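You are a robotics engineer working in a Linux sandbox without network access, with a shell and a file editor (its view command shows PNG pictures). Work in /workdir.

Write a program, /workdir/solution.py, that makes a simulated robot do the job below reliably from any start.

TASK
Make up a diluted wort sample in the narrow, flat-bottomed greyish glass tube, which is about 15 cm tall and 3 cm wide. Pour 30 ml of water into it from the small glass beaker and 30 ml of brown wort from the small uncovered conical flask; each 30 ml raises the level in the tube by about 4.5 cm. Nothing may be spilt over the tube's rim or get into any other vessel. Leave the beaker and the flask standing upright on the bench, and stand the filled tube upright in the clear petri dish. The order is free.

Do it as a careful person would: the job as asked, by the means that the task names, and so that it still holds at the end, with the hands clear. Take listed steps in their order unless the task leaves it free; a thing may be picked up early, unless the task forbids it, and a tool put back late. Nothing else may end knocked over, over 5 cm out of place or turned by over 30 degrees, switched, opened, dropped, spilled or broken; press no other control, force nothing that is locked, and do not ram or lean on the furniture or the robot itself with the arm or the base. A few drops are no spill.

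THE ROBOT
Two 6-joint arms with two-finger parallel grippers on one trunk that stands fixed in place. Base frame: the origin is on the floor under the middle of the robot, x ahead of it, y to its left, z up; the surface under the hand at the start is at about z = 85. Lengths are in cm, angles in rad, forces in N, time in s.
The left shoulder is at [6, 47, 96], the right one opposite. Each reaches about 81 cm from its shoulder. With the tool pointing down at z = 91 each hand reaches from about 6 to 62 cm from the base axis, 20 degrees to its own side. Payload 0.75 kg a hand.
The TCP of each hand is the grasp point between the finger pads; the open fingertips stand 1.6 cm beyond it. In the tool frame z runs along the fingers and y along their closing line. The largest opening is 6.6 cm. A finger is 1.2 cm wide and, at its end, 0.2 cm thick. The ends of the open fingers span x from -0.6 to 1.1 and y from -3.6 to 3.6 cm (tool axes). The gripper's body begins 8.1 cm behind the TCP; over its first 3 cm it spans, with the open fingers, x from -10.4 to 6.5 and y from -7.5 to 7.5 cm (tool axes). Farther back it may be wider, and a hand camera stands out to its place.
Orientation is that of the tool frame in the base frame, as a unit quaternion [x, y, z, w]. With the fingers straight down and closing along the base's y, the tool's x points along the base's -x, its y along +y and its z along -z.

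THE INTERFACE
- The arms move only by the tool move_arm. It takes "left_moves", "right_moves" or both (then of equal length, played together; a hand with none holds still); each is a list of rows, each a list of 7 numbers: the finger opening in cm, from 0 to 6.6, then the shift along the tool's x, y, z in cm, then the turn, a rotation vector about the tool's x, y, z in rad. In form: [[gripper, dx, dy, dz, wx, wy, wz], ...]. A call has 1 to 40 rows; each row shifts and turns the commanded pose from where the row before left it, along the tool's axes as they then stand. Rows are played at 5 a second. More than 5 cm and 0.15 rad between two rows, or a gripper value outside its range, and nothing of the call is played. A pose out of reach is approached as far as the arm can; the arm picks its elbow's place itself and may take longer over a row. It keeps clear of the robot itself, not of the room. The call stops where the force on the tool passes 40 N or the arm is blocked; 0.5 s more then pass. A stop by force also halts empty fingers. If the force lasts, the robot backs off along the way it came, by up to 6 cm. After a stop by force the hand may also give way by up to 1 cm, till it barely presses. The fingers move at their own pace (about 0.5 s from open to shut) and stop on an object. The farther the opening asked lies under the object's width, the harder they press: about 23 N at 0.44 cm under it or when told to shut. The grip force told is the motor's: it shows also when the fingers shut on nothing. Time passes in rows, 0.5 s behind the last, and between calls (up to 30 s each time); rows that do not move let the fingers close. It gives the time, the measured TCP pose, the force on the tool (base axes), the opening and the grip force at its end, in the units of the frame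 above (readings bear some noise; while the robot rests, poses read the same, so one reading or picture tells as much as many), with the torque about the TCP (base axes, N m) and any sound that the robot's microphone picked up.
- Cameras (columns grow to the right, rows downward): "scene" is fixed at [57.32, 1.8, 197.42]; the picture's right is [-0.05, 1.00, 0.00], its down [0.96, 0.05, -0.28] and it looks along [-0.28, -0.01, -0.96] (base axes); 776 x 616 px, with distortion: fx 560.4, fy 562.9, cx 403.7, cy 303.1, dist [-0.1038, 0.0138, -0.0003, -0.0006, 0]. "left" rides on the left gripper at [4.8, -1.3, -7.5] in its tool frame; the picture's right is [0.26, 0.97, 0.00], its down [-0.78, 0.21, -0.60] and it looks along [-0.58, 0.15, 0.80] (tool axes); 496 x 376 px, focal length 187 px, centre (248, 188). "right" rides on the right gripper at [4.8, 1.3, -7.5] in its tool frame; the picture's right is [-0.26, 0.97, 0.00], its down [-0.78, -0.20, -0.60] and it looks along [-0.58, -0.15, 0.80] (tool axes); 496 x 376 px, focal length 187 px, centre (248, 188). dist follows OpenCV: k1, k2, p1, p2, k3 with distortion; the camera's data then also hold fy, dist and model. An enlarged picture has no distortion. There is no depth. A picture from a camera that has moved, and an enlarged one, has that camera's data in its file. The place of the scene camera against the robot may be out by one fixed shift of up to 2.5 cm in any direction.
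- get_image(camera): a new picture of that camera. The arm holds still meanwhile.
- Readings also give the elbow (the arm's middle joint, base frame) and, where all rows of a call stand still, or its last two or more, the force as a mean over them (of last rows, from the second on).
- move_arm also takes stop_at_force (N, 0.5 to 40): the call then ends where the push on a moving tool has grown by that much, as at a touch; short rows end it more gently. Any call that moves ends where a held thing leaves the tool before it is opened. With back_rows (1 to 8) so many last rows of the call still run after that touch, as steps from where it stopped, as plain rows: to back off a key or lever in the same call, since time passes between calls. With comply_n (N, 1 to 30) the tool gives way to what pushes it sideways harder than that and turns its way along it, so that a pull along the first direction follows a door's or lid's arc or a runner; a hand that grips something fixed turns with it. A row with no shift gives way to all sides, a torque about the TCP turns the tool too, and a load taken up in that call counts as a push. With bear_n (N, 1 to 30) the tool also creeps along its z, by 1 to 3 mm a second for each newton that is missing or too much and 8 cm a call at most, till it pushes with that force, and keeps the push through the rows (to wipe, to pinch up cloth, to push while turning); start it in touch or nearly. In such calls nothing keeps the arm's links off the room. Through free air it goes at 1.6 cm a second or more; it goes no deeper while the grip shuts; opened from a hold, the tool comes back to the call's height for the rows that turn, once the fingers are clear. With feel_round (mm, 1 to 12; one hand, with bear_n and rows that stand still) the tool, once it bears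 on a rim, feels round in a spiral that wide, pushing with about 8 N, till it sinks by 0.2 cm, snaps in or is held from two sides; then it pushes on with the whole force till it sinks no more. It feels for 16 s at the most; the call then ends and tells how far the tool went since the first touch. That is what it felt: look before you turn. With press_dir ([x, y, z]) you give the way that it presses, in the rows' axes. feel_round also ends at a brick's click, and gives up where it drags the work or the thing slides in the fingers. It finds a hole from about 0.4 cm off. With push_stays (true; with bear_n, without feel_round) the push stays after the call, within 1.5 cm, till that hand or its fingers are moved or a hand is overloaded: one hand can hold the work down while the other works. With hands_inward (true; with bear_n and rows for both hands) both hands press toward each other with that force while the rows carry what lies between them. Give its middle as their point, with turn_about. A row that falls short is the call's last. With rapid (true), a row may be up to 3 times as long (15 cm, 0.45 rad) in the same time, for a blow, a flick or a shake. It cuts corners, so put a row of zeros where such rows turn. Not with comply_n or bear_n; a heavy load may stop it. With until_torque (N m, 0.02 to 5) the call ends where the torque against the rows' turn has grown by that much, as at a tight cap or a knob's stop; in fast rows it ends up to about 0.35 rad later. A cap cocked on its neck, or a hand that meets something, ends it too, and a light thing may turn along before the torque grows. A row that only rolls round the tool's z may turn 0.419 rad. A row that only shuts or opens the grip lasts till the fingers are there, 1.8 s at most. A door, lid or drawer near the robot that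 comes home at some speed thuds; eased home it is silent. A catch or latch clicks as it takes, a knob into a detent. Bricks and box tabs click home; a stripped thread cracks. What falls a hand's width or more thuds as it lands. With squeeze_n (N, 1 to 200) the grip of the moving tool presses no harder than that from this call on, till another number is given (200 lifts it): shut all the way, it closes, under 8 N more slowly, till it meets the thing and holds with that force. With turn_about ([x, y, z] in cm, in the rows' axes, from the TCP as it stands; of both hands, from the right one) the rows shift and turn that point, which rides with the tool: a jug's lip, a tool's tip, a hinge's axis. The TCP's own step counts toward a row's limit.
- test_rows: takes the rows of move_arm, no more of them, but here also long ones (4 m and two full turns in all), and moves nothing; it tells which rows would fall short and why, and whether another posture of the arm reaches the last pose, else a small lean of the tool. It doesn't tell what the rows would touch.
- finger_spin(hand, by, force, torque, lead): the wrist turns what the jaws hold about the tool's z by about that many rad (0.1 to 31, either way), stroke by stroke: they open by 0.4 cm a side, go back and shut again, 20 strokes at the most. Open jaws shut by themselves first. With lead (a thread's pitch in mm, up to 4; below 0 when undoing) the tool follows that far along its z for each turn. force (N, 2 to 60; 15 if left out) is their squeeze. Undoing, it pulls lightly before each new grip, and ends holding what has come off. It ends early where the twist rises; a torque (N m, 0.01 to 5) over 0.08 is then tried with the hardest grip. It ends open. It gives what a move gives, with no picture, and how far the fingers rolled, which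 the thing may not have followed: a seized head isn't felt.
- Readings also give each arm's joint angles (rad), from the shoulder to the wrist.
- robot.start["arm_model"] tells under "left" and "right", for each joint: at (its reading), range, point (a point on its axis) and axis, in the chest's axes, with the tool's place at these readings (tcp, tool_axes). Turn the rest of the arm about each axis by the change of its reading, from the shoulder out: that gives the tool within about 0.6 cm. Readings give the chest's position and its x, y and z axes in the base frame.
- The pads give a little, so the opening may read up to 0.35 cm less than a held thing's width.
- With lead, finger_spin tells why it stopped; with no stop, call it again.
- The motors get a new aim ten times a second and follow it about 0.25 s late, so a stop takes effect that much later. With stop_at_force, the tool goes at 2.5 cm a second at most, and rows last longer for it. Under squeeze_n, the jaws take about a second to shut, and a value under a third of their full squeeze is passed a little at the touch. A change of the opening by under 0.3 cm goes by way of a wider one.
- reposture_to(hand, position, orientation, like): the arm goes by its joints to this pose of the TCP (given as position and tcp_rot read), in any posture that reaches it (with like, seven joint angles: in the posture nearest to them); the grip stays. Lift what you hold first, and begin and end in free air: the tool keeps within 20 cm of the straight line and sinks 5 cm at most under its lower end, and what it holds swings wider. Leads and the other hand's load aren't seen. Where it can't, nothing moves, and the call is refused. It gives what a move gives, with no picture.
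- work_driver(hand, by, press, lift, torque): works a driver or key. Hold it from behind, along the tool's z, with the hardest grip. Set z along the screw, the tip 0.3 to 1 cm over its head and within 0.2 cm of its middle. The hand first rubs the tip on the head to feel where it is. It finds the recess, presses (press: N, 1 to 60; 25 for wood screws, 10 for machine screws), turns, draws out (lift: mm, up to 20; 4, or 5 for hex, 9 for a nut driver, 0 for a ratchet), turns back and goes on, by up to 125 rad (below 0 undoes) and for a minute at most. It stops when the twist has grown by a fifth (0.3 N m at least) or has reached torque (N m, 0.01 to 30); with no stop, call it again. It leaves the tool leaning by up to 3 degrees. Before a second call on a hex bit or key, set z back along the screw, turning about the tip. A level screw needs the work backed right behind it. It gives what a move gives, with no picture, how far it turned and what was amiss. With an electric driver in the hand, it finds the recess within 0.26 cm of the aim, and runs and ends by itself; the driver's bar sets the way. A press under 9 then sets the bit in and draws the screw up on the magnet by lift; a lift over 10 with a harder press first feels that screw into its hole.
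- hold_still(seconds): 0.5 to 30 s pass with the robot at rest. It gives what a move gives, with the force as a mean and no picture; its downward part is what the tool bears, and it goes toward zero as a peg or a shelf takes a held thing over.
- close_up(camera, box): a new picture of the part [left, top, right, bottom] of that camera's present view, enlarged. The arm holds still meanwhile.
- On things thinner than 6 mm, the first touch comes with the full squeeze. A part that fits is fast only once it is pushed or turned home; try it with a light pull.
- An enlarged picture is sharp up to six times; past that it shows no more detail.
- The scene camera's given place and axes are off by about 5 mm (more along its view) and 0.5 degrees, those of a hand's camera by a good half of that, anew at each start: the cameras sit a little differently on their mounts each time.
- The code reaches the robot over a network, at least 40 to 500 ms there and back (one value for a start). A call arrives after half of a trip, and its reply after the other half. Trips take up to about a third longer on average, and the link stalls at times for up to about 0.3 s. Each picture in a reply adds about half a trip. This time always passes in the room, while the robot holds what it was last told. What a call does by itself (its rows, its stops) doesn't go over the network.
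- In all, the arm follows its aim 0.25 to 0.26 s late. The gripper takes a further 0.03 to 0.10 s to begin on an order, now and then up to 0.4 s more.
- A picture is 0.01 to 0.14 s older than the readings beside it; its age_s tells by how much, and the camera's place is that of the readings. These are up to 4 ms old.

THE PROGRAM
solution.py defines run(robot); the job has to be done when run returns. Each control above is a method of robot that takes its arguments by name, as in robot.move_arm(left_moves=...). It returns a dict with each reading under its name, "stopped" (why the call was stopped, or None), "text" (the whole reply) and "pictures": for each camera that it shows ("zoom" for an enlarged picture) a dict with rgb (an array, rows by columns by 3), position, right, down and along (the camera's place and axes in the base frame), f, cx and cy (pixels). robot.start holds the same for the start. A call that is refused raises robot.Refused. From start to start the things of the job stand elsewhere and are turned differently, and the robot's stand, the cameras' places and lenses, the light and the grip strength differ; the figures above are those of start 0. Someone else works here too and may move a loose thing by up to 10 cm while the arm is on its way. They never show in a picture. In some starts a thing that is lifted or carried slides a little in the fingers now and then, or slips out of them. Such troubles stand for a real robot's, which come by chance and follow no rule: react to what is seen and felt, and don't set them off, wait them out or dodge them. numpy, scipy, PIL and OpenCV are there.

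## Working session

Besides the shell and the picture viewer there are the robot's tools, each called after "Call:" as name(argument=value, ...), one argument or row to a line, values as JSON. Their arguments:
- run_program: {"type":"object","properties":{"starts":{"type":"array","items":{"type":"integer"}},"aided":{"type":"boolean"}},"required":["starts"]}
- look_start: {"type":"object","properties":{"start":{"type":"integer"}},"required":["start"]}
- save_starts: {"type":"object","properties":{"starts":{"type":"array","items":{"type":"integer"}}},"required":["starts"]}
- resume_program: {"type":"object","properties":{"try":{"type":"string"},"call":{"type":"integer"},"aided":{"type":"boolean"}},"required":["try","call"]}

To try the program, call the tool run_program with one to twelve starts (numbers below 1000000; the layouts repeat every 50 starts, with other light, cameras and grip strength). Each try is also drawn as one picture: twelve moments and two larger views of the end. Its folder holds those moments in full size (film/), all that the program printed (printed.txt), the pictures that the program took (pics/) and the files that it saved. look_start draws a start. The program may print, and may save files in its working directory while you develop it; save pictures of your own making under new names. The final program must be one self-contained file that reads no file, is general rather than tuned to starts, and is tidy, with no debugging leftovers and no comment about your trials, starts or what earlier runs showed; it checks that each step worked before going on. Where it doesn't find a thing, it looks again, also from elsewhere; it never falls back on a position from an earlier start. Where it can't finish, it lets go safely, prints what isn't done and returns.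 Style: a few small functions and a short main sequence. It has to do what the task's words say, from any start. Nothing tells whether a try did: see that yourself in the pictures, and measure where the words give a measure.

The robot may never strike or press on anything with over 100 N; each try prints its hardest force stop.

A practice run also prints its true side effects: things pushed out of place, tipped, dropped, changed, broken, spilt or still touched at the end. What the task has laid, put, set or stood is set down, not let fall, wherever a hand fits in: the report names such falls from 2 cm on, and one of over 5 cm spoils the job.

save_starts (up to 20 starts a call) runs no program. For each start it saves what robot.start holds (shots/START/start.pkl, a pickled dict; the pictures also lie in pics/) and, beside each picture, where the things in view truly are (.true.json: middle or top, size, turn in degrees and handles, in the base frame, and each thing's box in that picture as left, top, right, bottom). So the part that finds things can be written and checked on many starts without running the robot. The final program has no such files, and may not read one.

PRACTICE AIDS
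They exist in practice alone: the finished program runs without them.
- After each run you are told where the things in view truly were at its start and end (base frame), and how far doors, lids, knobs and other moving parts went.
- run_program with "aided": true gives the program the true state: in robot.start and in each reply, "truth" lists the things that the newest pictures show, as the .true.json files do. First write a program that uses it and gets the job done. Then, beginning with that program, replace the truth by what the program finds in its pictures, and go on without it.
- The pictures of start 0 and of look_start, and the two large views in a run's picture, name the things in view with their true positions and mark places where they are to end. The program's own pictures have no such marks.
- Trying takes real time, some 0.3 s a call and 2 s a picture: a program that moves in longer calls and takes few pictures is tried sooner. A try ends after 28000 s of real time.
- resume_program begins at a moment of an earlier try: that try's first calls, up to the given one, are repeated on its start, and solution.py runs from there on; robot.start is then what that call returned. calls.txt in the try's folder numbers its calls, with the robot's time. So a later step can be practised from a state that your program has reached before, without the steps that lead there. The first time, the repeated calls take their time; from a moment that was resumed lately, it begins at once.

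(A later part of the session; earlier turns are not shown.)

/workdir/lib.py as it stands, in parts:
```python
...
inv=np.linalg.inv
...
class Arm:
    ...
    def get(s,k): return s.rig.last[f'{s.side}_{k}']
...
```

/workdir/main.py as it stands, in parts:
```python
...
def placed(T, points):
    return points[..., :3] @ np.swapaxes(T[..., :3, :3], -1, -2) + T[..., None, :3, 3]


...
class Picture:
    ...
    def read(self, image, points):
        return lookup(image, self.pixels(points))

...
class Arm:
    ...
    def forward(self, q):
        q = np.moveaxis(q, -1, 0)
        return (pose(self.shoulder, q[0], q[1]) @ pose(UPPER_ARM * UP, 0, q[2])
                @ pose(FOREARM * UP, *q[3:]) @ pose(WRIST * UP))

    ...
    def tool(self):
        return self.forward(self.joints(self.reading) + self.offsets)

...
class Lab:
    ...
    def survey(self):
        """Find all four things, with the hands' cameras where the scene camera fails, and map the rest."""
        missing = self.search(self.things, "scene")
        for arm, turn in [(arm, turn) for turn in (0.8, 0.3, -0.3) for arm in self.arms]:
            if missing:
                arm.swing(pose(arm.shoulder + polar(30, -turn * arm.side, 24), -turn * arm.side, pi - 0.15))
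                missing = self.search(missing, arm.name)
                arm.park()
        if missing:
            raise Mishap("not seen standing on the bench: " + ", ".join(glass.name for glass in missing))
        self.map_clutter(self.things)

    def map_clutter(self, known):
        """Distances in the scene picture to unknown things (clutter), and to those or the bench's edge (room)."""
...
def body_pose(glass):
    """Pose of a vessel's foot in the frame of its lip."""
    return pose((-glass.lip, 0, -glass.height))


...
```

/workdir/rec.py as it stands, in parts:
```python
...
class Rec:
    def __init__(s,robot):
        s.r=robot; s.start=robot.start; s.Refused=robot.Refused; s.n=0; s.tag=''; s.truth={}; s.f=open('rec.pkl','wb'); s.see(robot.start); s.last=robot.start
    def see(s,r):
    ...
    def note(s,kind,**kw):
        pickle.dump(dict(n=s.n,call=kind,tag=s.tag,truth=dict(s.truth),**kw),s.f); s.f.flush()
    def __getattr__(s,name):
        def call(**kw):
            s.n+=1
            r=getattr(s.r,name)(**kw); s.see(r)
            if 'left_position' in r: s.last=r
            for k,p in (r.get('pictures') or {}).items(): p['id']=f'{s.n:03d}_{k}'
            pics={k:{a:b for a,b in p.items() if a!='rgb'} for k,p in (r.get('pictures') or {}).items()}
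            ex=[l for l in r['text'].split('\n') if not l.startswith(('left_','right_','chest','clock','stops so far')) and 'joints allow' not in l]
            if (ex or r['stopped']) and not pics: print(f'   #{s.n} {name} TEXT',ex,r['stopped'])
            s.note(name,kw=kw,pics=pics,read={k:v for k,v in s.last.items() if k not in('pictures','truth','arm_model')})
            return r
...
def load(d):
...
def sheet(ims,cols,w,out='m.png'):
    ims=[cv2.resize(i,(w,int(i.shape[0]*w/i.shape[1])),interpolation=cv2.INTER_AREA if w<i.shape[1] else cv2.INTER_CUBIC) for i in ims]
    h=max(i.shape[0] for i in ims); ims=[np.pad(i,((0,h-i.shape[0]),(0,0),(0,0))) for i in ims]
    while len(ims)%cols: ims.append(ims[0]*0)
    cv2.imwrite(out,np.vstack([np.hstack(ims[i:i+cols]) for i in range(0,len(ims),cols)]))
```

```bash
cd /workdir && python3 -c "
import rec
E=rec.load('runs/012_start21')
print(len(E))
for e in (E[2],E[-30]):
    print(e['call'],e['tag'])
    for k,v in e['truth'].items(): print('  ',k,v)
"
```

```text
67
move_arm 
   beaker {'name': 'small beaker', 'centre': [37.3, -3.0, 89.8], 'size': [7.7, 7.5, 9.6], 'yaw': -73.0, 'tilt': 0, 'foot_top_z': [85.0, 94.6]}
   tube {'name': 'comparison tube', 'centre': [33.8, 8.9, 92.5], 'size': [3.2, 3.2, 15.0], 'yaw': 142.0, 'tilt': 0, 'foot_top_z': [85.0, 100.0]}
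   flask {'name': 'small wort flask', 'centre': [42.5, 23.0, 92.1], 'size': [8.5, 8.5, 14.2], 'yaw': -55.0, 'tilt': 0, 'foot_top_z': [85.0, 99.2]}
   dish {'name': 'petri dish', 'centre': [58.0, -16.5, 85.7], 'size': [8.8, 8.8, 1.4], 'yaw': -124.0, 'tilt': 0, 'foot_top_z': [85.0, 86.4]}
reposture_to held
   beaker {'name': 'small beaker', 'centre': [37.3, -3.0, 89.8], 'size': [7.7, 7.5, 9.6], 'yaw': -73.0, 'tilt': 0, 'foot_top_z': [85.0, 94.6]}
   tube {'name': 'comparison tube', 'centre': [46.2, -3.2, 110.4], 'size': [3.2, 3.2, 15.0], 'yaw': 96.0, 'tilt': 33, 'foot_top_z': [103.0, 117.9]}
   flask {'name': 'small wort flask', 'centre': [42.5, 23.0, 92.1], 'size': [8.5, 8.5, 14.2], 'yaw': -55.0, 'tilt': 0, 'foot_top_z': [85.0, 99.2]}
   dish {'name': 'petri dish', 'centre': [58.0, -16.5, 85.7], 'size': [8.8, 8.8, 1.4], 'yaw': -124.0, 'tilt': 0, 'foot_top_z': [85.0, 86.4]}
```

```bash
cd /workdir && cat > harness.py <<'EOF'
import sys; sys.path.insert(0,'/workdir')
import numpy as np, traceback, importlib, shutil, time
import main, rec
importlib.reload(rec); importlib.reload(main)
def run(robot):
    shutil.copy('/workdir/main.py','main_used.py')
    r=rec.Rec(robot); f=open('log.txt','w'); t0=time.process_time()
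    def log(*a):
        print(f'#{r.n} t={r.last["clock"]:.0f}',*a,file=f,flush=True)
    r.log=log
    def mark(tag,c=None,**kw):
        s=''
        if c is not None:
            g=c.glass; body=c.arm.tool@np.linalg.inv(c.grasp)@main.body_pose(g)
            mid=main.placed(body,np.array([[0,0,g.height/2]]))[0]; tilt=np.degrees(np.arccos(np.clip(body[2,2],-1,1)))
            t=r.truth.get(g.name)
            s=f'{g.name} w={c.arm.width:.2f} tilt {tilt:.1f}'
            if t: s+=f' true {t["tilt"]} true-believed {np.array(t["centre"])-mid}'
            s+=f' lag {c.arm.tool[:3,3]-c.arm.forward(c.arm.goal)[:3,3]}'
            kw.update(believed=body,tool=c.arm.tool,glass=g.name,tube=c.lab.tube.foot,arm=c.arm.name)
        log('MARK',tag,s); r.note('mark',mark=tag,**kw)
    main.log=log; main.mark=mark
    init=main.Picture.__init__
    def pinit(self,*a,**k):
        init(self,*a,**k); r.note('picture',eye=self.eye.copy(),axes=self.axes.copy())
    main.Picture.__init__=pinit
    try: main.run(r)
    except Exception: traceback.print_exc(); log(traceback.format_exc())
    log('END cpu',round(time.process_time()-t0),{k:(v['centre'],v['tilt']) for k,v in r.truth.items()})
EOF
python3 - <<'EOF'
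import re
s=open('/workdir/rec.py').read()
s=s.replace("print(f'   #{s.n} {name} TEXT',ex,r['stopped'])","s.log(f'{name} TEXT',ex,r['stopped'])").replace("s.tag=''; s.truth","s.tag=''; s.log=print; s.truth")
open('/workdir/rec.py','w').write(s)
s=open('/workdir/main.py').read()
s=s.replace("""        self.map_clutter(self.things)
""","""        self.map_clutter(self.things)
        log("survey", [(g.name, g.foot[:2] - self.robot.truth[g.name]["centre"][:2] if g.name in self.robot.truth else g.foot[:2]) for g in self.things])
""")
open('/workdir/main.py','w').write(s)
EOF
cp harness.py solution.py
```

```text
(no output)
```

Call:
run_program(
  starts=[0],
  aided=true,
)

```text
start 0: the program ran to its end; ended at 602 s after 412 calls; force stops 0; side effects: beaker tipped; spilled 56 ml or g; something was spilt; small wort flask was let fall 4 cm into its place; picture: runs/013_start0/film.png
truly, at the start (base frame, cm): small beaker middle [35.2, 1.8, 89.8], turned 123.0 degrees; comparison tube middle [34.9, 12.5, 92.5], turned -115.0 degrees; culture bench top [55.0, -30.0, 85.0], turned -180.0 degrees; small wort flask middle [40.4, 22.5, 92.1], turned 70.0 degrees; petri dish middle [55.5, -13.8, 85.7], turned -137.0 degrees; paper cover middle [47.2, 53.0, 101.0], turned -177.0 degrees; paper cover middle [35.5, 69.6, 101.3], turned -177.0 degrees; paper cover middle [39.3, 42.3, 89.3], turned 180.0 degrees; paper cover middle [47.1, 64.5, 100.9], turned -155.0 degrees; thin glass rod middle [56.9, -55.8, 109.2], turned 180.0 degrees; large wort flask middle [47.2, 53.0, 93.8], turned -177.0 degrees; indicator flask middle [56.4, -56.0, 104.5], turned 180.0 degrees; hot plate dial middle [44.4, -63.5, 93.1], turned to 0.0 degrees (shut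 0.0, open 270.0); large wort flask middle [35.5, 69.6, 93.8], turned -177.0 degrees; large water flask middle [47.1, 64.5, 93.8], turned -155.0 degrees; bath lid middle [64.8, 39.5, 104.4], turned -126.0 degrees
truly, at the end (base frame, cm): small beaker middle [33.8, 2.7, 88.7], turned -163.0 degrees; comparison tube middle [47.0, -5.1, 92.5], turned -138.0 degrees; culture bench top [55.0, -30.0, 85.0], turned -180.0 degrees; small wort flask middle [42.2, 21.9, 92.1], turned 58.0 degrees; petri dish middle [55.5, -13.8, 85.7], turned -137.0 degrees; paper cover middle [39.3, 42.3, 89.3], turned 180.0 degrees
truly, parts that move: hot plate dial turns from 0 (shut) to 270 (open) degrees: 0 at the start, 0 to 0 on the way, 0 at the end; bath temperature dial turns from 0 (shut) to 300 (open) degrees: 0 at the start, 0 to 0 on the way, 0 at the end; bath power button slides from 0 (shut) to 2 (open) mm: -0 at the start, -0 to -0 on the way, -0 at the end; second bench drawer slides from 0 (shut) to 360 (open) mm: 30 at the start, 30 to 30 on the way, 30 at the end
stopped in row 14 (left hand): the held thing left the tool; the commanded pose is now the measured one
the tube has been moved
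the tube has been moved
the tube has been moved
```

```bash
cd /workdir && cut -c1-230 runs/013_start0/log.txt | head -150
```

```text
#5 t=15 tips [0.13, 0.05]
#7 t=24 tips [0.02, 0.04]
#9 t=27 tips [0.04, 0.07]
#11 t=33 tips [0.03, 0.02]
#13 t=38 tips [0.15, 0.1]
#16 t=52 tips [0.03, 0.02]
#18 t=58 tips [0.02, 0.05]
#20 t=65 tips [0.07, 0.11]
#24 t=81 tips [0.09, 0.03]
#27 t=93 tips [0.17, 0.1]
#29 t=97 tips [0.25, 0.17]
#32 t=108 tips [0.05, 0.12]
#34 t=113 tips [0.01, 0.04]
#36 t=118 tips [0.11, 0.06]
#39 t=131 tips [0.05, 0.06]
#41 t=134 tips [0.02, 0.02]
#43 t=143 tips [0.03, 0.12]
#44 t=147 calib [-1.92 -0.89 -0.57] [-0.02 -0.03 -0.29 -0.24 -0.42  0.74  0.04 -0.16  2.01 -1.47  0.27 -0.46  3.84  1.8  -3.92] 0.092
#46 t=147 fit flask [40.12 22.51 85.  ] 0.63
#47 t=147 fit beaker [34.96  1.9  85.  ] 0.77
#48 t=147 fit dish [ 55.16 -13.59  85.  ] 0.78
#49 t=147 fit tube [34.67 12.57 85.  ] 0.57
#49 t=147 survey [('flask', array([-0.28,  0.01])), ('beaker', array([-0.24,  0.1 ])), ('dish', array([-0.34,  0.21])), ('tube', array([-0.23,  0.07]))]
#49 t=147 station [46.39 -5.09 85.  ] 0.9509131639725932 [0.46]
#49 t=147 plan tube [('left', array([ 0.64,  0.42,  0.28, 17.  , 13.43]), np.float64(1.1)), ('right', array([ 0.53, -0.43, -0.48, 13.73, 15.63]), np.float64(1.1))]
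#57 t=164 fit tube [34.67 12.58 85.  ] 0.49
#62 t=170 MARK before grip tube w=6.59 tilt 0.1 true 0 true-believed [ 0.26 -0.07  0.01] lag [-0.03 -0.02 -0.01]
#64 t=173 MARK gripped tube w=2.91 tilt 0.2 true 2 true-believed [ 0.47 -0.26  0.4 ] lag [ 0.05 -0.01 -0.3 ]
#65 t=175 MARK lifted tube w=2.91 tilt 2.6 true 2 true-believed [ 0.47 -0.19  0.31] lag [ 0.22  0.53 -2.75]
#76 t=190 MARK down tube w=2.90 tilt 0.1 true 2 true-believed [ 0.49 -0.35  0.52] lag [ 0.01  0.05 -0.02]
#79 t=194 MARK released tube w=6.59 tilt 0.2 true 0 true-believed [ 0.47 -0.14  0.52] lag [ 0.02  0.04 -0.12]
#84 t=203 fit flask [40.09 22.53 85.  ] 0.64
#85 t=203 fit beaker [34.94  1.9  85.  ] 0.78
#86 t=203 fit dish [ 55.16 -13.58  85.  ] 0.76
#87 t=203 fit tube [46.69 -5.03 85.  ] 0.6
#87 t=203 survey [('flask', array([-0.31,  0.03])), ('beaker', array([-0.26,  0.1 ])), ('dish', array([-0.34,  0.22])), ('tube', array([-0.21,  0.17]))]
#87 t=203 plan flask [('left', array([ 0.26,  0.56,  0.55, 17.  , 17.  ]), np.float64(1.13)), ('right', array([ 0.19, -0.19, -0.91,  6.  , 16.36]), np.float64(0.21))]
#87 t=203 watch [ 0.54 22.76 27.24  1.01] 0.7
#91 t=219 fit flask [40.12 22.61 85.  ] 0.61
#93 t=222 MARK before grip flask w=6.59 tilt 0.5 true 0 true-believed [ 0.31 -0.19  0.  ] lag [ 0.01  0.07 -0.  ]
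#95 t=226 MARK gripped flask w=3.25 tilt 0.5 true 1 true-believed [ 0.19 -0.22  0.13] lag [ 0.07  0.18 -0.13]
#96 t=229 move_arm TEXT ['stopped in row 14 (left hand): the held thing left the tool; the commanded pose is now the measured one'] stopped in row 14 (left hand): the held thing left the tool; the commanded pose is now the measure
#101 t=239 fit flask [41.98 22.15 85.  ] 0.62
#102 t=239 fit beaker [34.93  1.9  85.  ] 0.79
#103 t=239 fit dish [ 55.16 -13.59  85.  ] 0.75
#104 t=239 fit tube [46.69 -5.03 85.  ] 0.61
#104 t=239 survey [('flask', array([-0.22,  0.15])), ('beaker', array([-0.27,  0.1 ])), ('dish', array([-0.34,  0.21])), ('tube', array([-0.21,  0.17]))]
#104 t=239 station [46.18 -5.39 85.  ] 0.9510124523226662 [0.95]
#104 t=239 plan flask [('left', array([ 0.25,  0.56,  0.55, 17.  , 16.92]), np.float64(1.13)), ('right', array([ 0.2 , -0.15, -1.04,  6.08, 14.87]), np.float64(0.06))]
#104 t=239 watch [ 0.54 21.94 26.74  0.98] 0.69
#108 t=255 fit flask [41.95 22.03 85.  ] 0.6
#110 t=258 MARK before grip flask w=6.59 tilt 0.2 true 0 true-believed [0.29 0.03 0.03] lag [-0.05 -0.07 -0.03]
#112 t=261 MARK gripped flask w=3.30 tilt 0.3 true 0 true-believed [0.24 0.01 0.03] lag [-0.02 -0.03 -0.03]
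#113 t=264 MARK lifted flask w=3.30 tilt 2.6 true 2 true-believed [ 0.23 -0.14  0.11] lag [ 0.16 -0.27 -2.21]
#117 t=271 tube from hand [-0.12  0.31  0.08] 0.67
#126 t=282 held [-0.09 -0.22 -0.06] [0.   1.74] 0.51
#126 t=282 MARK held flask w=3.30 tilt 67.0 true 67 true-believed [ 0.2   0.15 -0.09] lag [-0.02 -0.2  -0.41]
#127 t=282 MARK level 0.00 flask w=3.30 tilt 67.0 true 67 true-believed [ 0.2   0.15 -0.09] lag [-0.02 -0.2  -0.41]
#129 t=284 MARK level 0.00 flask w=3.30 tilt 67.4 true 67 true-believed [ 0.19  0.14 -0.1 ] lag [-0.02 -0.07  0.57]
#131 t=285 MARK level 0.00 flask w=3.30 tilt 69.8 true 70 true-believed [ 0.21  0.11 -0.09] lag [0.1  0.3  0.88]
#133 t=287 MARK level 0.00 flask w=3.30 tilt 71.8 true 72 true-believed [ 0.21  0.11 -0.06] lag [0.07 0.29 0.89]
#135 t=288 MARK level 0.00 flask w=3.30 tilt 74.9 true 75 true-believed [ 0.22  0.09 -0.04] lag [-0.02  0.17  0.12]
#138 t=289 held [-0.17 -0.15 -0.08] [-0.3   0.05] 0.48
#138 t=289 MARK held flask w=3.30 tilt 76.3 true 76 true-believed [ 0.18  0.11 -0.07] lag [-0.01  0.07  0.04]
#139 t=289 MARK level 0.00 flask w=3.30 tilt 76.3 true 76 true-believed [ 0.18  0.11 -0.07] lag [-0.01  0.07  0.04]
#141 t=291 MARK level 0.00 flask w=3.30 tilt 77.3 true 77 true-believed [ 0.18  0.08 -0.04] lag [-0.   -0.01  0.1 ]
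#143 t=292 MARK level 0.00 flask w=3.30 tilt 77.5 true 78 true-believed [ 0.15  0.07 -0.05] lag [0.02 0.   0.07]
#145 t=293 MARK level 0.00 flask w=3.30 tilt 77.9 true 78 true-believed [ 0.14  0.16 -0.1 ] lag [-0.06 -0.08 -0.03]
#147 t=294 MARK level 0.00 flask w=3.30 tilt 78.6 true 79 true-believed [ 0.23  0.07 -0.08] lag [-0.05 -0.1  -0.03]
#149 t=295 MARK level 0.00 flask w=3.30 tilt 79.0 true 79 true-believed [ 0.23  0.08 -0.01] lag [-0.04 -0.1  -0.05]
#151 t=297 MARK level 0.00 flask w=3.30 tilt 79.8 true 80 true-believed [ 0.18  0.14 -0.03] lag [-0.03 -0.14 -0.02]
#153 t=298 MARK level 0.00 flask w=3.30 tilt 79.9 true 80 true-believed [0.18 0.13 0.01] lag [-0.02 -0.12 -0.09]
#155 t=299 MARK level 0.00 flask w=3.30 tilt 81.0 true 81 true-believed [ 0.19  0.12 -0.05] lag [ 0.01  0.07 -0.14]
#157 t=300 MARK level 0.00 flask w=3.30 tilt 81.1 true 81 true-believed [ 0.2   0.09 -0.03] lag [ 0.02  0.1  -0.2 ]
#159 t=301 MARK level 0.00 flask w=3.30 tilt 81.4 true 81 true-believed [ 0.18  0.14 -0.05] lag [ 0.02  0.06 -0.13]
#161 t=302 MARK level 0.00 flask w=3.30 tilt 81.8 true 82 true-believed [ 0.16  0.05 -0.02] lag [ 0.03  0.07 -0.11]
#163 t=304 MARK level 0.00 flask w=3.30 tilt 82.6 true 83 true-believed [ 0.15  0.08 -0.05] lag [0.05 0.04 0.13]
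#165 t=305 MARK level 0.00 flask w=3.30 tilt 83.1 true 83 true-believed [ 0.14  0.1  -0.03] lag [0.07 0.03 0.24]
#167 t=306 MARK level 0.75 flask w=3.30 tilt 83.3 true 83 true-believed [ 0.15  0.13 -0.06] lag [0.06 0.01 0.24]
#169 t=307 MARK level 0.00 flask w=3.30 tilt 83.4 true 83 true-believed [ 0.15  0.15 -0.05] lag [ 0.05 -0.01  0.22]
#171 t=308 MARK level 1.25 flask w=3.30 tilt 84.2 true 84 true-believed [ 0.11  0.14 -0.13] lag [-0.01  0.01  0.11]
#173 t=310 MARK level 1.75 flask w=3.30 tilt 84.4 true 84 true-believed [ 0.13  0.17 -0.05] lag [-0.03 -0.02  0.01]
#175 t=311 MARK level 2.45 flask w=3.30 tilt 84.5 true 84 true-believed [ 0.17  0.09 -0.01] lag [-0.06 -0.04 -0.14]
#177 t=312 MARK level 0.10 flask w=3.30 tilt 84.1 true 84 true-believed [ 0.14  0.09 -0.08] lag [-0.04 -0.04  0.07]
#179 t=313 MARK level 2.40 flask w=3.30 tilt 84.1 true 84 true-believed [ 0.14  0.1  -0.07] lag [-0.04 -0.04  0.04]
#181 t=314 MARK level 0.10 flask w=3.30 tilt 84.2 true 84 true-believed [ 0.15  0.1  -0.06] lag [-0.04 -0.04  0.02]
#183 t=316 MARK level 2.55 flask w=3.30 tilt 85.1 true 85 true-believed [ 0.13  0.14 -0.01] lag [-0.01  0.02 -0.13]
#185 t=317 MARK level 1.10 flask w=3.30 tilt 85.3 true 85 true-believed [ 0.12  0.15 -0.01] lag [-0.    0.01 -0.14]
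#187 t=318 MARK level 2.60 flask w=3.30 tilt 85.5 true 86 true-believed [ 0.1   0.16 -0.05] lag [-0.   -0.07 -0.14]
#189 t=319 MARK level 1.20 flask w=3.30 tilt 85.8 true 86 true-believed [ 0.2   0.1  -0.09] lag [-0.01 -0.11 -0.03]
#191 t=321 MARK level 1.80 flask w=3.30 tilt 86.0 true 86 true-believed [ 0.13  0.16 -0.03] lag [-0.    0.03 -0.02]
#193 t=322 MARK level 1.95 flask w=3.30 tilt 86.1 true 86 true-believed [ 0.13  0.14 -0.02] lag [-0.    0.04 -0.04]
#195 t=323 MARK level 2.15 flask w=3.30 tilt 86.3 true 86 true-believed [ 0.12  0.12 -0.02] lag [ 0.02  0.07 -0.17]
#197 t=324 MARK level 2.35 flask w=3.30 tilt 87.5 true 87 true-believed [ 0.2   0.1  -0.02] lag [ 0.03  0.01 -0.  ]
#199 t=325 MARK level 3.10 flask w=3.30 tilt 87.5 true 87 true-believed [ 0.18  0.13 -0.03] lag [ 0.04  0.   -0.01]
#201 t=327 MARK level 4.00 flask w=3.30 tilt 88.0 true 88 true-believed [ 0.19  0.12 -0.06] lag [ 0.04  0.   -0.02]
#203 t=328 MARK level 4.30 flask w=3.30 tilt 87.8 true 88 true-believed [ 0.19  0.13 -0.07] lag [ 0.04 -0.01 -0.  ]
#205 t=330 MARK final level 7.45 flask w=3.30 tilt 68.0 true 68 true-believed [ 0.18  0.12 -0.08] lag [-0.05 -0.43 -1.5 ]
#215 t=352 MARK down flask w=3.30 tilt 0.1 true 0 true-believed [ 0.18 -0.06  0.07] lag [ 0.06 -0.08  0.33]
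#218 t=356 MARK released flask w=6.59 tilt 0.3 true 0 true-believed [ 0.21 -0.07  0.24] lag [ 0.02 -0.04  0.16]
#223 t=367 fit flask [41.97 21.85 85.  ] 0.63
#224 t=367 fit beaker [34.93  1.89 85.  ] 0.78
#225 t=367 fit dish [ 55.16 -13.59  85.  ] 0.75
#226 t=367 fit tube [46.58 -5.05 85.  ] 0.38
#226 t=367 survey [('flask', array([-0.23, -0.05])), ('beaker', array([-0.27,  0.09])), ('dish', array([-0.34,  0.21])), ('tube', array([-0.32,  0.15]))]
#226 t=367 station [46.06 -5.58 85.  ] 0.9509914659005748 [0.95]
#226 t=367 plan beaker [('left', array([ 0.77, -0.41,  0.18, 16.95, 16.17]), np.float64(1.1)), ('right', array([ 0.8 , -1.05, -0.61, 17.  , 17.  ]), np.float64(0.91))]
#226 t=367 watch [ 0.87 22.74 28.71  0.98] 0.88
#230 t=380 fit beaker [34.93  1.89 85.  ] 0.75
#237 t=387 MARK before grip beaker w=6.59 tilt 0.8 true 7 true-believed [-0.29  0.29 -0.47] lag [0.17 0.01 0.81]
#239 t=394 MARK gripped beaker w=1.14 tilt 0.5 true 7 true-believed [ 0.55  0.51 -0.35] lag [-0.58 -0.41  0.81]
#240 t=398 MARK lifted beaker w=0.64 tilt 7.1 true 8 true-believed [ 0.72 -0.25 -0.38] lag [ 0.23 -0.07 -6.87]
#244 t=405 tube from hand [ 0.06 -0.1   0.43] 0.6
#252 t=414 held [-0.24 -0.96 -0.07] [6.88 1.11] 0.27
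#252 t=414 MARK held beaker w=0.62 tilt 50.5 true 54 true-believed [0.77 0.01 0.1 ] lag [-0.01  0.04 -0.02]
#253 t=414 MARK level 7.90 beaker w=0.62 tilt 50.5 true 54 true-believed [0.77 0.01 0.1 ] lag [-0.01  0.04 -0.02]
#255 t=416 MARK level 7.90 beaker w=0.62 tilt 51.8 true 56 true-believed [ 0.84 -0.01  0.05] lag [0.29 0.25 0.83]
#257 t=418 MARK level 8.00 beaker w=0.62 tilt 54.3 true 58 true-believed [ 0.84 -0.04  0.15] lag [-0.02  0.16  0.91]
#259 t=419 MARK level 7.90 beaker w=0.62 tilt 56.2 true 60 true-believed [0.79 0.   0.19] lag [-0.07  0.24  1.16]
#261 t=420 MARK level 8.00 beaker w=0.62 tilt 58.3 true 61 true-believed [ 0.85 -0.04  0.08] lag [-0.08  0.05  0.26]
#264 t=421 held [-0.25 -0.91 -0.02] [ 6.85 -0.62] 0.28
#264 t=421 MARK held beaker w=0.62 tilt 60.5 true 64 true-believed [ 0.8  -0.05  0.12] lag [-0.01 -0.03  0.01]
#265 t=421 MARK level 7.95 beaker w=0.62 tilt 60.5 true 64 true-believed [ 0.8  -0.05  0.12] lag [-0.01 -0.03  0.01]
#267 t=423 MARK level 7.95 beaker w=0.62 tilt 61.4 true 64 true-believed [ 0.82 -0.08  0.15] lag [ 0.   -0.01 -0.01]
#269 t=424 MARK level 7.90 beaker w=0.62 tilt 62.3 true 65 true-believed [ 0.8  -0.06  0.08] lag [ 0.   -0.11  0.07]
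#271 t=425 MARK level 7.95 beaker w=0.62 tilt 63.0 true 66 true-believed [ 0.77 -0.06  0.12] lag [ 0.06  0.   -0.25]
#273 t=427 MARK level 7.90 beaker w=0.62 tilt 63.7 true 66 true-believed [ 0.79 -0.03  0.11] lag [-0.04 -0.01 -0.11]
#275 t=428 MARK level 7.95 beaker w=0.62 tilt 64.5 true 67 true-believed [ 0.76 -0.07  0.13] lag [-0.01  0.07  0.08]
#277 t=429 MARK level 7.95 beaker w=0.62 tilt 65.1 true 68 true-believed [ 0.76 -0.04  0.12] lag [-0.07  0.03  0.12]
#279 t=430 MARK level 7.95 beaker w=0.62 tilt 66.6 true 69 true-believed [ 0.75 -0.1   0.13] lag [ 0.01 -0.02  0.1 ]
#281 t=431 MARK level 7.25 beaker w=0.62 tilt 66.9 true 70 true-believed [ 0.79 -0.06  0.14] lag [ 0.   -0.01  0.12]
#283 t=432 MARK level 7.25 beaker w=0.62 tilt 67.7 true 70 true-believed [ 0.8  -0.11  0.15] lag [-0.06 -0.07 -0.17]
#285 t=434 MARK level 7.25 beaker w=0.62 tilt 68.6 true 71 true-believed [ 0.8  -0.04  0.17] lag [ 0.03 -0.01 -0.07]
#287 t=435 MARK level 7.75 beaker w=0.62 tilt 69.6 true 72 true-believed [ 0.74 -0.07  0.19] lag [-0.    0.03  0.02]
#289 t=436 MARK level 7.90 beaker w=0.62 tilt 69.6 true 72 true-believed [ 0.72 -0.05  0.22] lag [0.01 0.01 0.09]
#291 t=437 MARK level 7.90 beaker w=0.62 tilt 69.6 true 72 true-believed [ 0.72 -0.14  0.14] lag [-0.03 -0.03  0.02]
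#293 t=438 MARK level 7.95 beaker w=0.62 tilt 70.9 true 73 true-believed [ 0.73 -0.09  0.19] lag [0.04 0.02 0.07]
#295 t=440 MARK level 8.85 beaker w=0.62 tilt 71.6 true 74 true-believed [ 0.7  -0.1   0.18] lag [0.02 0.03 0.  ]
#297 t=442 MARK final level 8.65 beaker w=0.62 tilt 52.0 true 55 true-believed [ 0.82 -0.01  0.06] lag [ 0.05 -0.49 -1.88]
#312 t=468 MARK down beaker w=0.62 tilt 1.5 true 18 true-believed [ 0.56 -0.4   0.01] lag [ 0.26 -0.06  1.29]
#315 t=473 MARK released beaker w=6.58 tilt 3.4 true 70 true-believed [ 0.55 -1.89  3.39] lag [-0.92  0.29 -3.07]
#320 t=481 fit flask [41.97 21.85 85.  ] 0.63
#321 t=481 fit dish [ 55.16 -13.56  85.  ] 0.75
#322 t=481 fit tube [46.63 -5.   85.  ] 0.29
#323 t=481 fit tube [45.01 -2.61 85.  ] 0.15
#324 t=481 fit tube [56.14  1.58 85.  ] 0.05
#327 t=487 fit tube [46.33 -5.51 85.  ] 0.47
#331 t=493 fit beaker [ 48.36 -16.26  85.  ] 0.58
#332 t=496 survey [('flask', array([-0.23, -0.05])), ('beaker', array([ 14.56, -18.96])), ('dish', array([-0.34,  0.24])), ('tube', array([-0.67, -0.41]))]
#332 t=496 plan tube [('left', array([ 0.17, -0.38,  0.07, 16.56, 10.52]), np.float64(-0.4)), ('right', array([ 0.72,  0.52,  0.41, 16.94, 17.  ]), np.float64(1.1))]
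```

View /workdir/runs/013_start0/film.png

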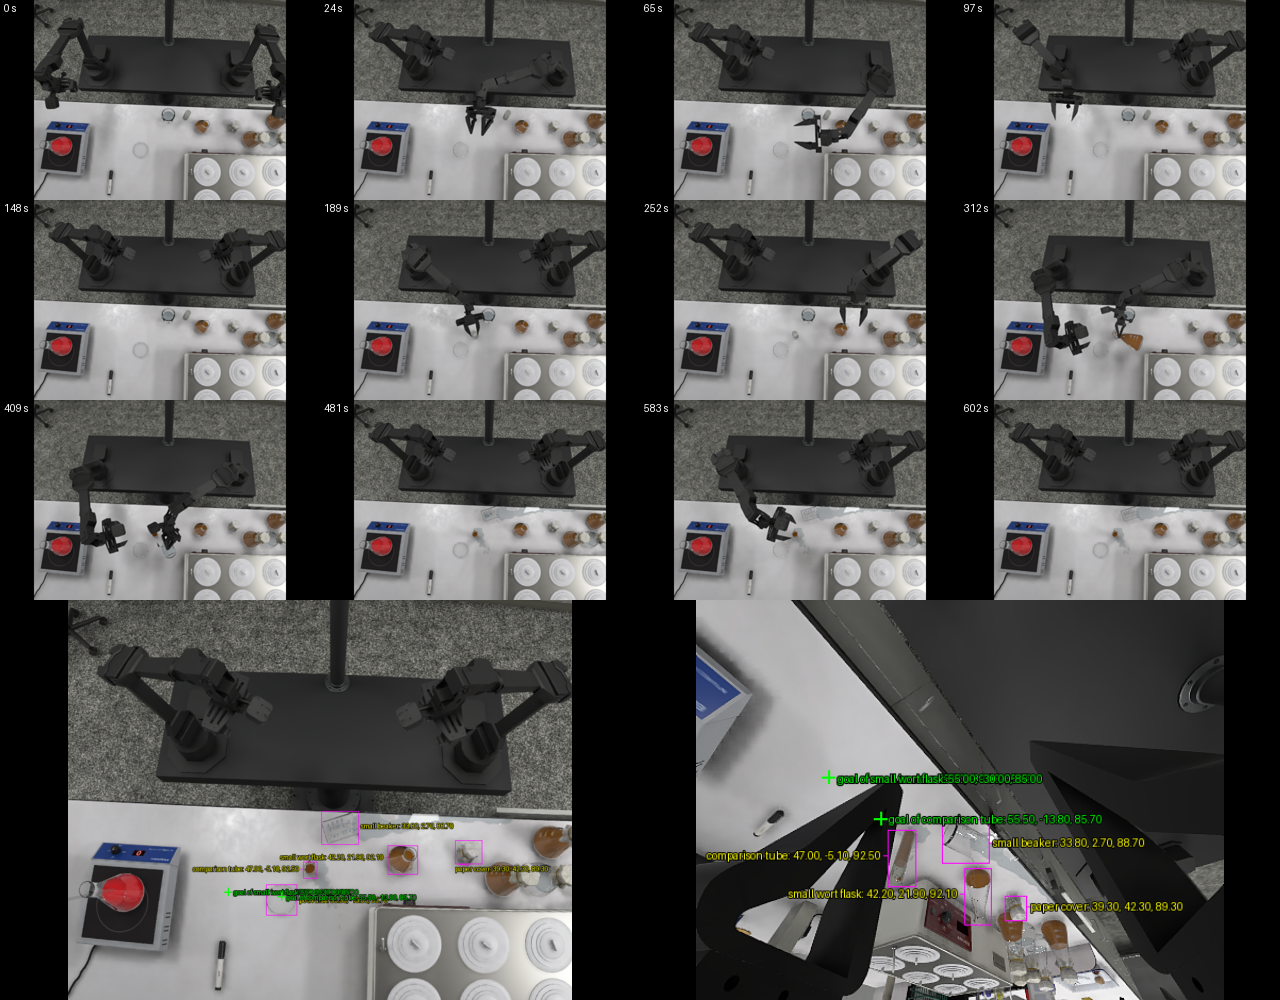

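```bash
cd /workdir && cat > show.py <<'EOF'
"""show.py rundir cols width n1 n2 ... : montage of the pictures of those calls (hand pictures turned upright)"""
import sys,cv2,rec,numpy as np
E=rec.load('runs/'+sys.argv[1]); P={e['n']:e for e in E if e.get('pics')}
ims=[]
for n in map(int,sys.argv[4:]):
    n=min(P,key=lambda k:abs(k-n)); e=P[n]; im=cv2.imread(e['file'])
    if e['kw']['camera']!='scene': im=im[::-1,::-1].copy()
    cv2.putText(im,str(n),(5,25),0,.8,(0,0,255),2); ims.append(im)
rec.sheet(ims,int(sys.argv[2]),int(sys.argv[3]))
EOF
python3 show.py 013_start0 3 496 117 127 167 175 189 205 253 285 295
```

```text
(no output)
```

View /workdir/m.png

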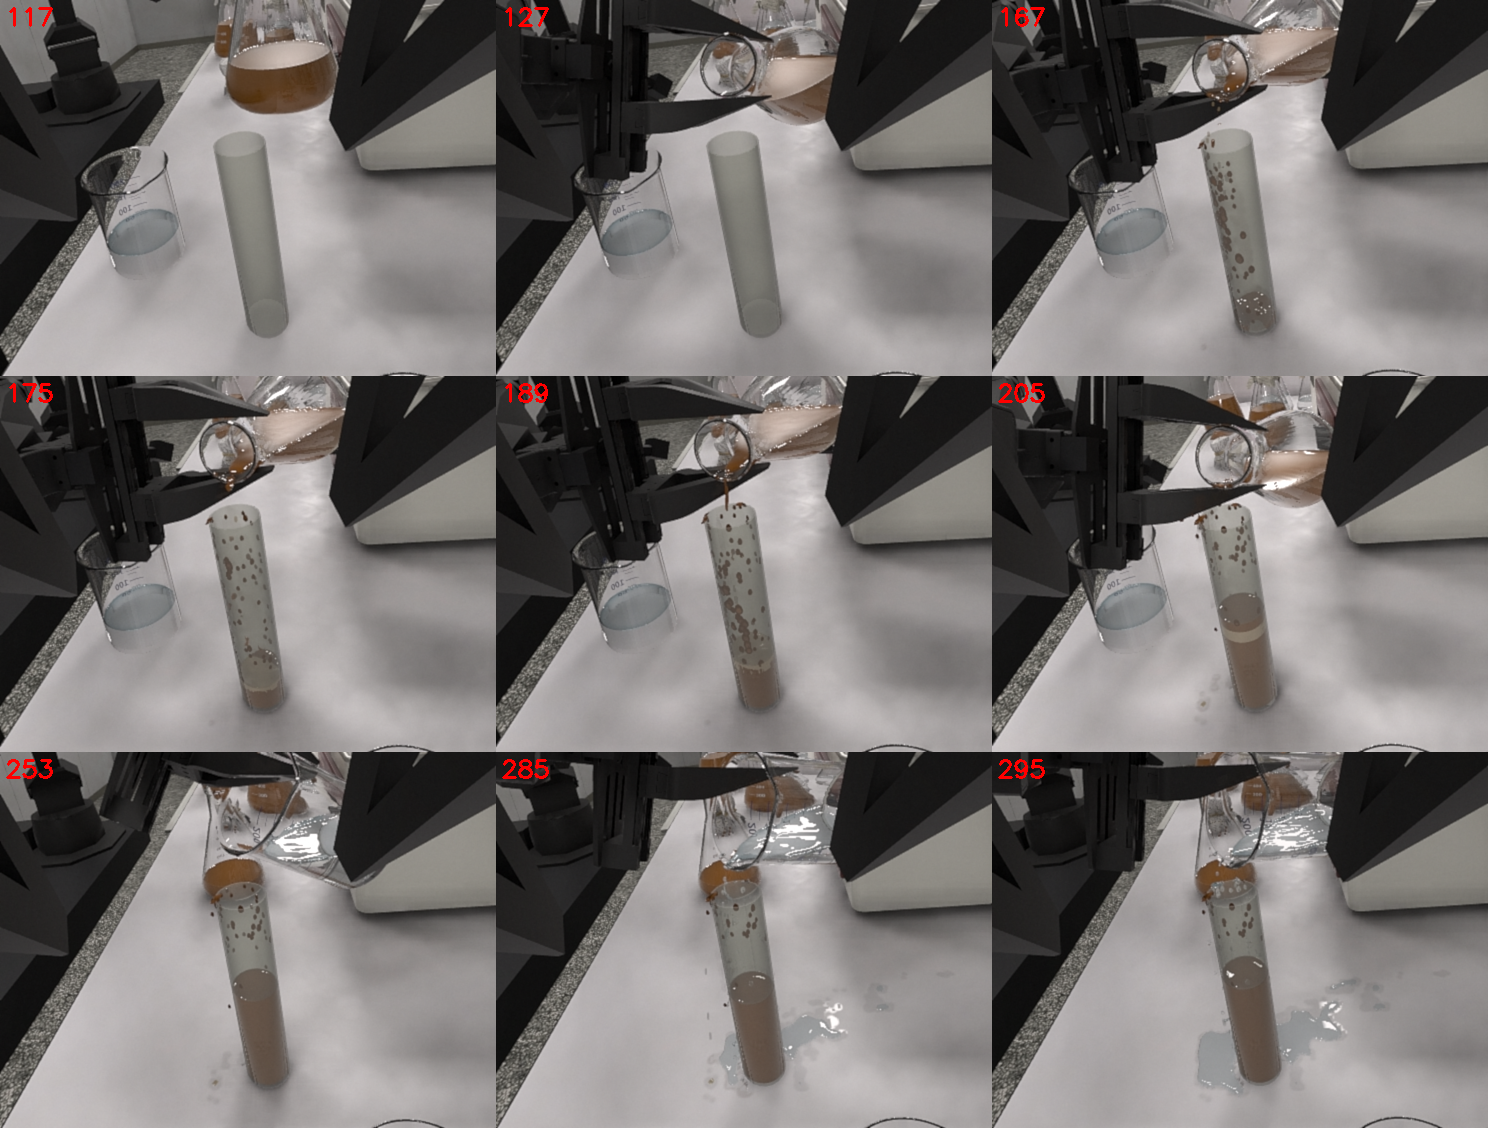

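```bash
cd /workdir && python3 - <<'EOF'
import rec,cv2,numpy as np
E=rec.load('runs/013_start0'); P={e['n']:e for e in E if e.get('pics')}
ims=[]
for n in (273,275,277,279,281,283,287,289,293,295):
    im=cv2.imread(P[n]['file'])[::-1,::-1]; h,w=im.shape[:2]; 
    im=im[:,int(.3*w):int(.75*w)].copy(); cv2.putText(im,str(n),(5,25),0,.8,(0,0,255),2); ims.append(im)
print(h,w)
rec.sheet(ims,5,340)
EOF
```

```text
376 496
```

View /workdir/m.png

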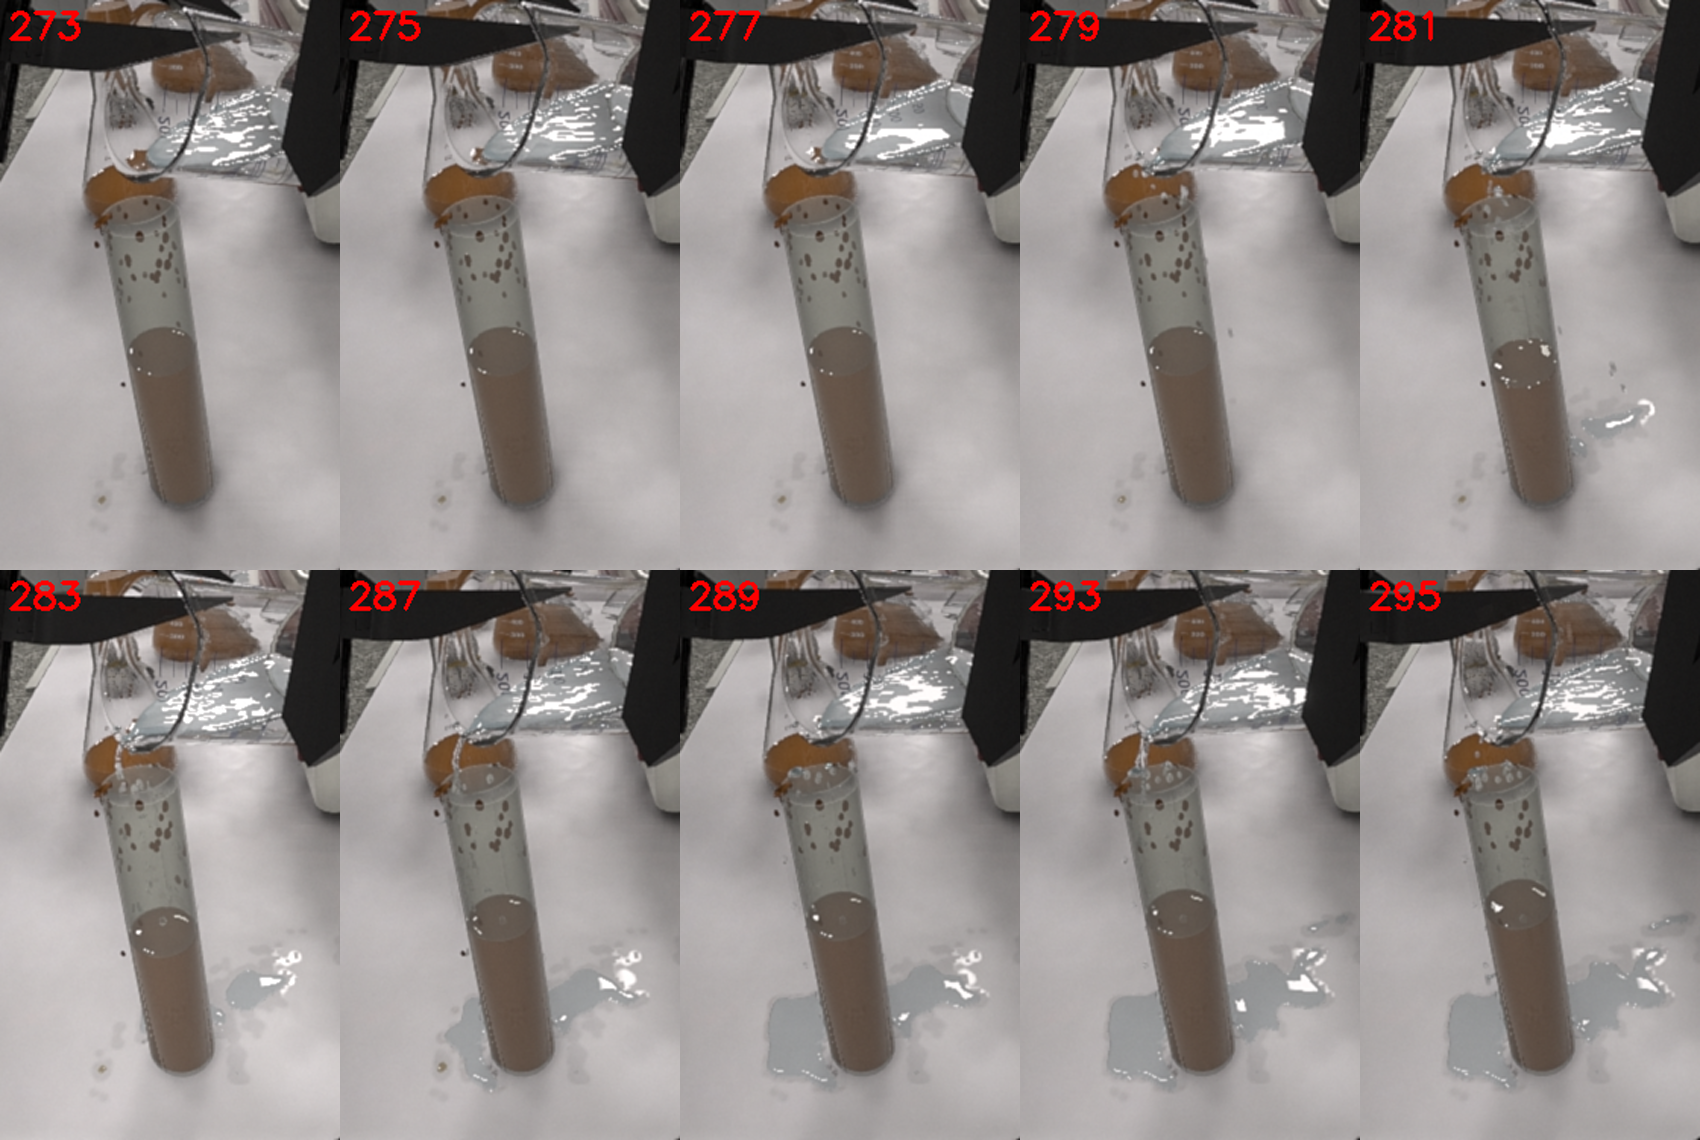

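```bash
cd /workdir && cat > strip.py <<'EOF'
"""strip.py rundir cols width x0 x1 n... : cropped montage"""
import sys,rec,cv2,numpy as np
E=rec.load('runs/'+sys.argv[1]); P={e['n']:e for e in E if e.get('pics')}
ims=[]; x0,x1=map(float,sys.argv[4:6]); ns=[]
for a in sys.argv[6:]:
    if ':' in a:
        v=list(map(int,a.split(':'))); ns+=[n for n in P if v[0]<=n<=v[1] and P[n]['kw']['camera']!='scene'][::(v+[1])[2]]
    else: ns.append(int(a))
for n in ns:
    im=cv2.imread(P[n]['file'])[::-1,::-1]; h,w=im.shape[:2]; 
    im=im[:,int(x0*w):int(x1*w)].copy(); cv2.putText(im,str(n),(2,14),0,.5,(0,0,255),1); ims.append(im)
rec.sheet(ims,int(sys.argv[2]),int(sys.argv[3]))
EOF
python3 strip.py 013_start0 11 165 .38 .62 165:205 253
```

```text
(no output)
```

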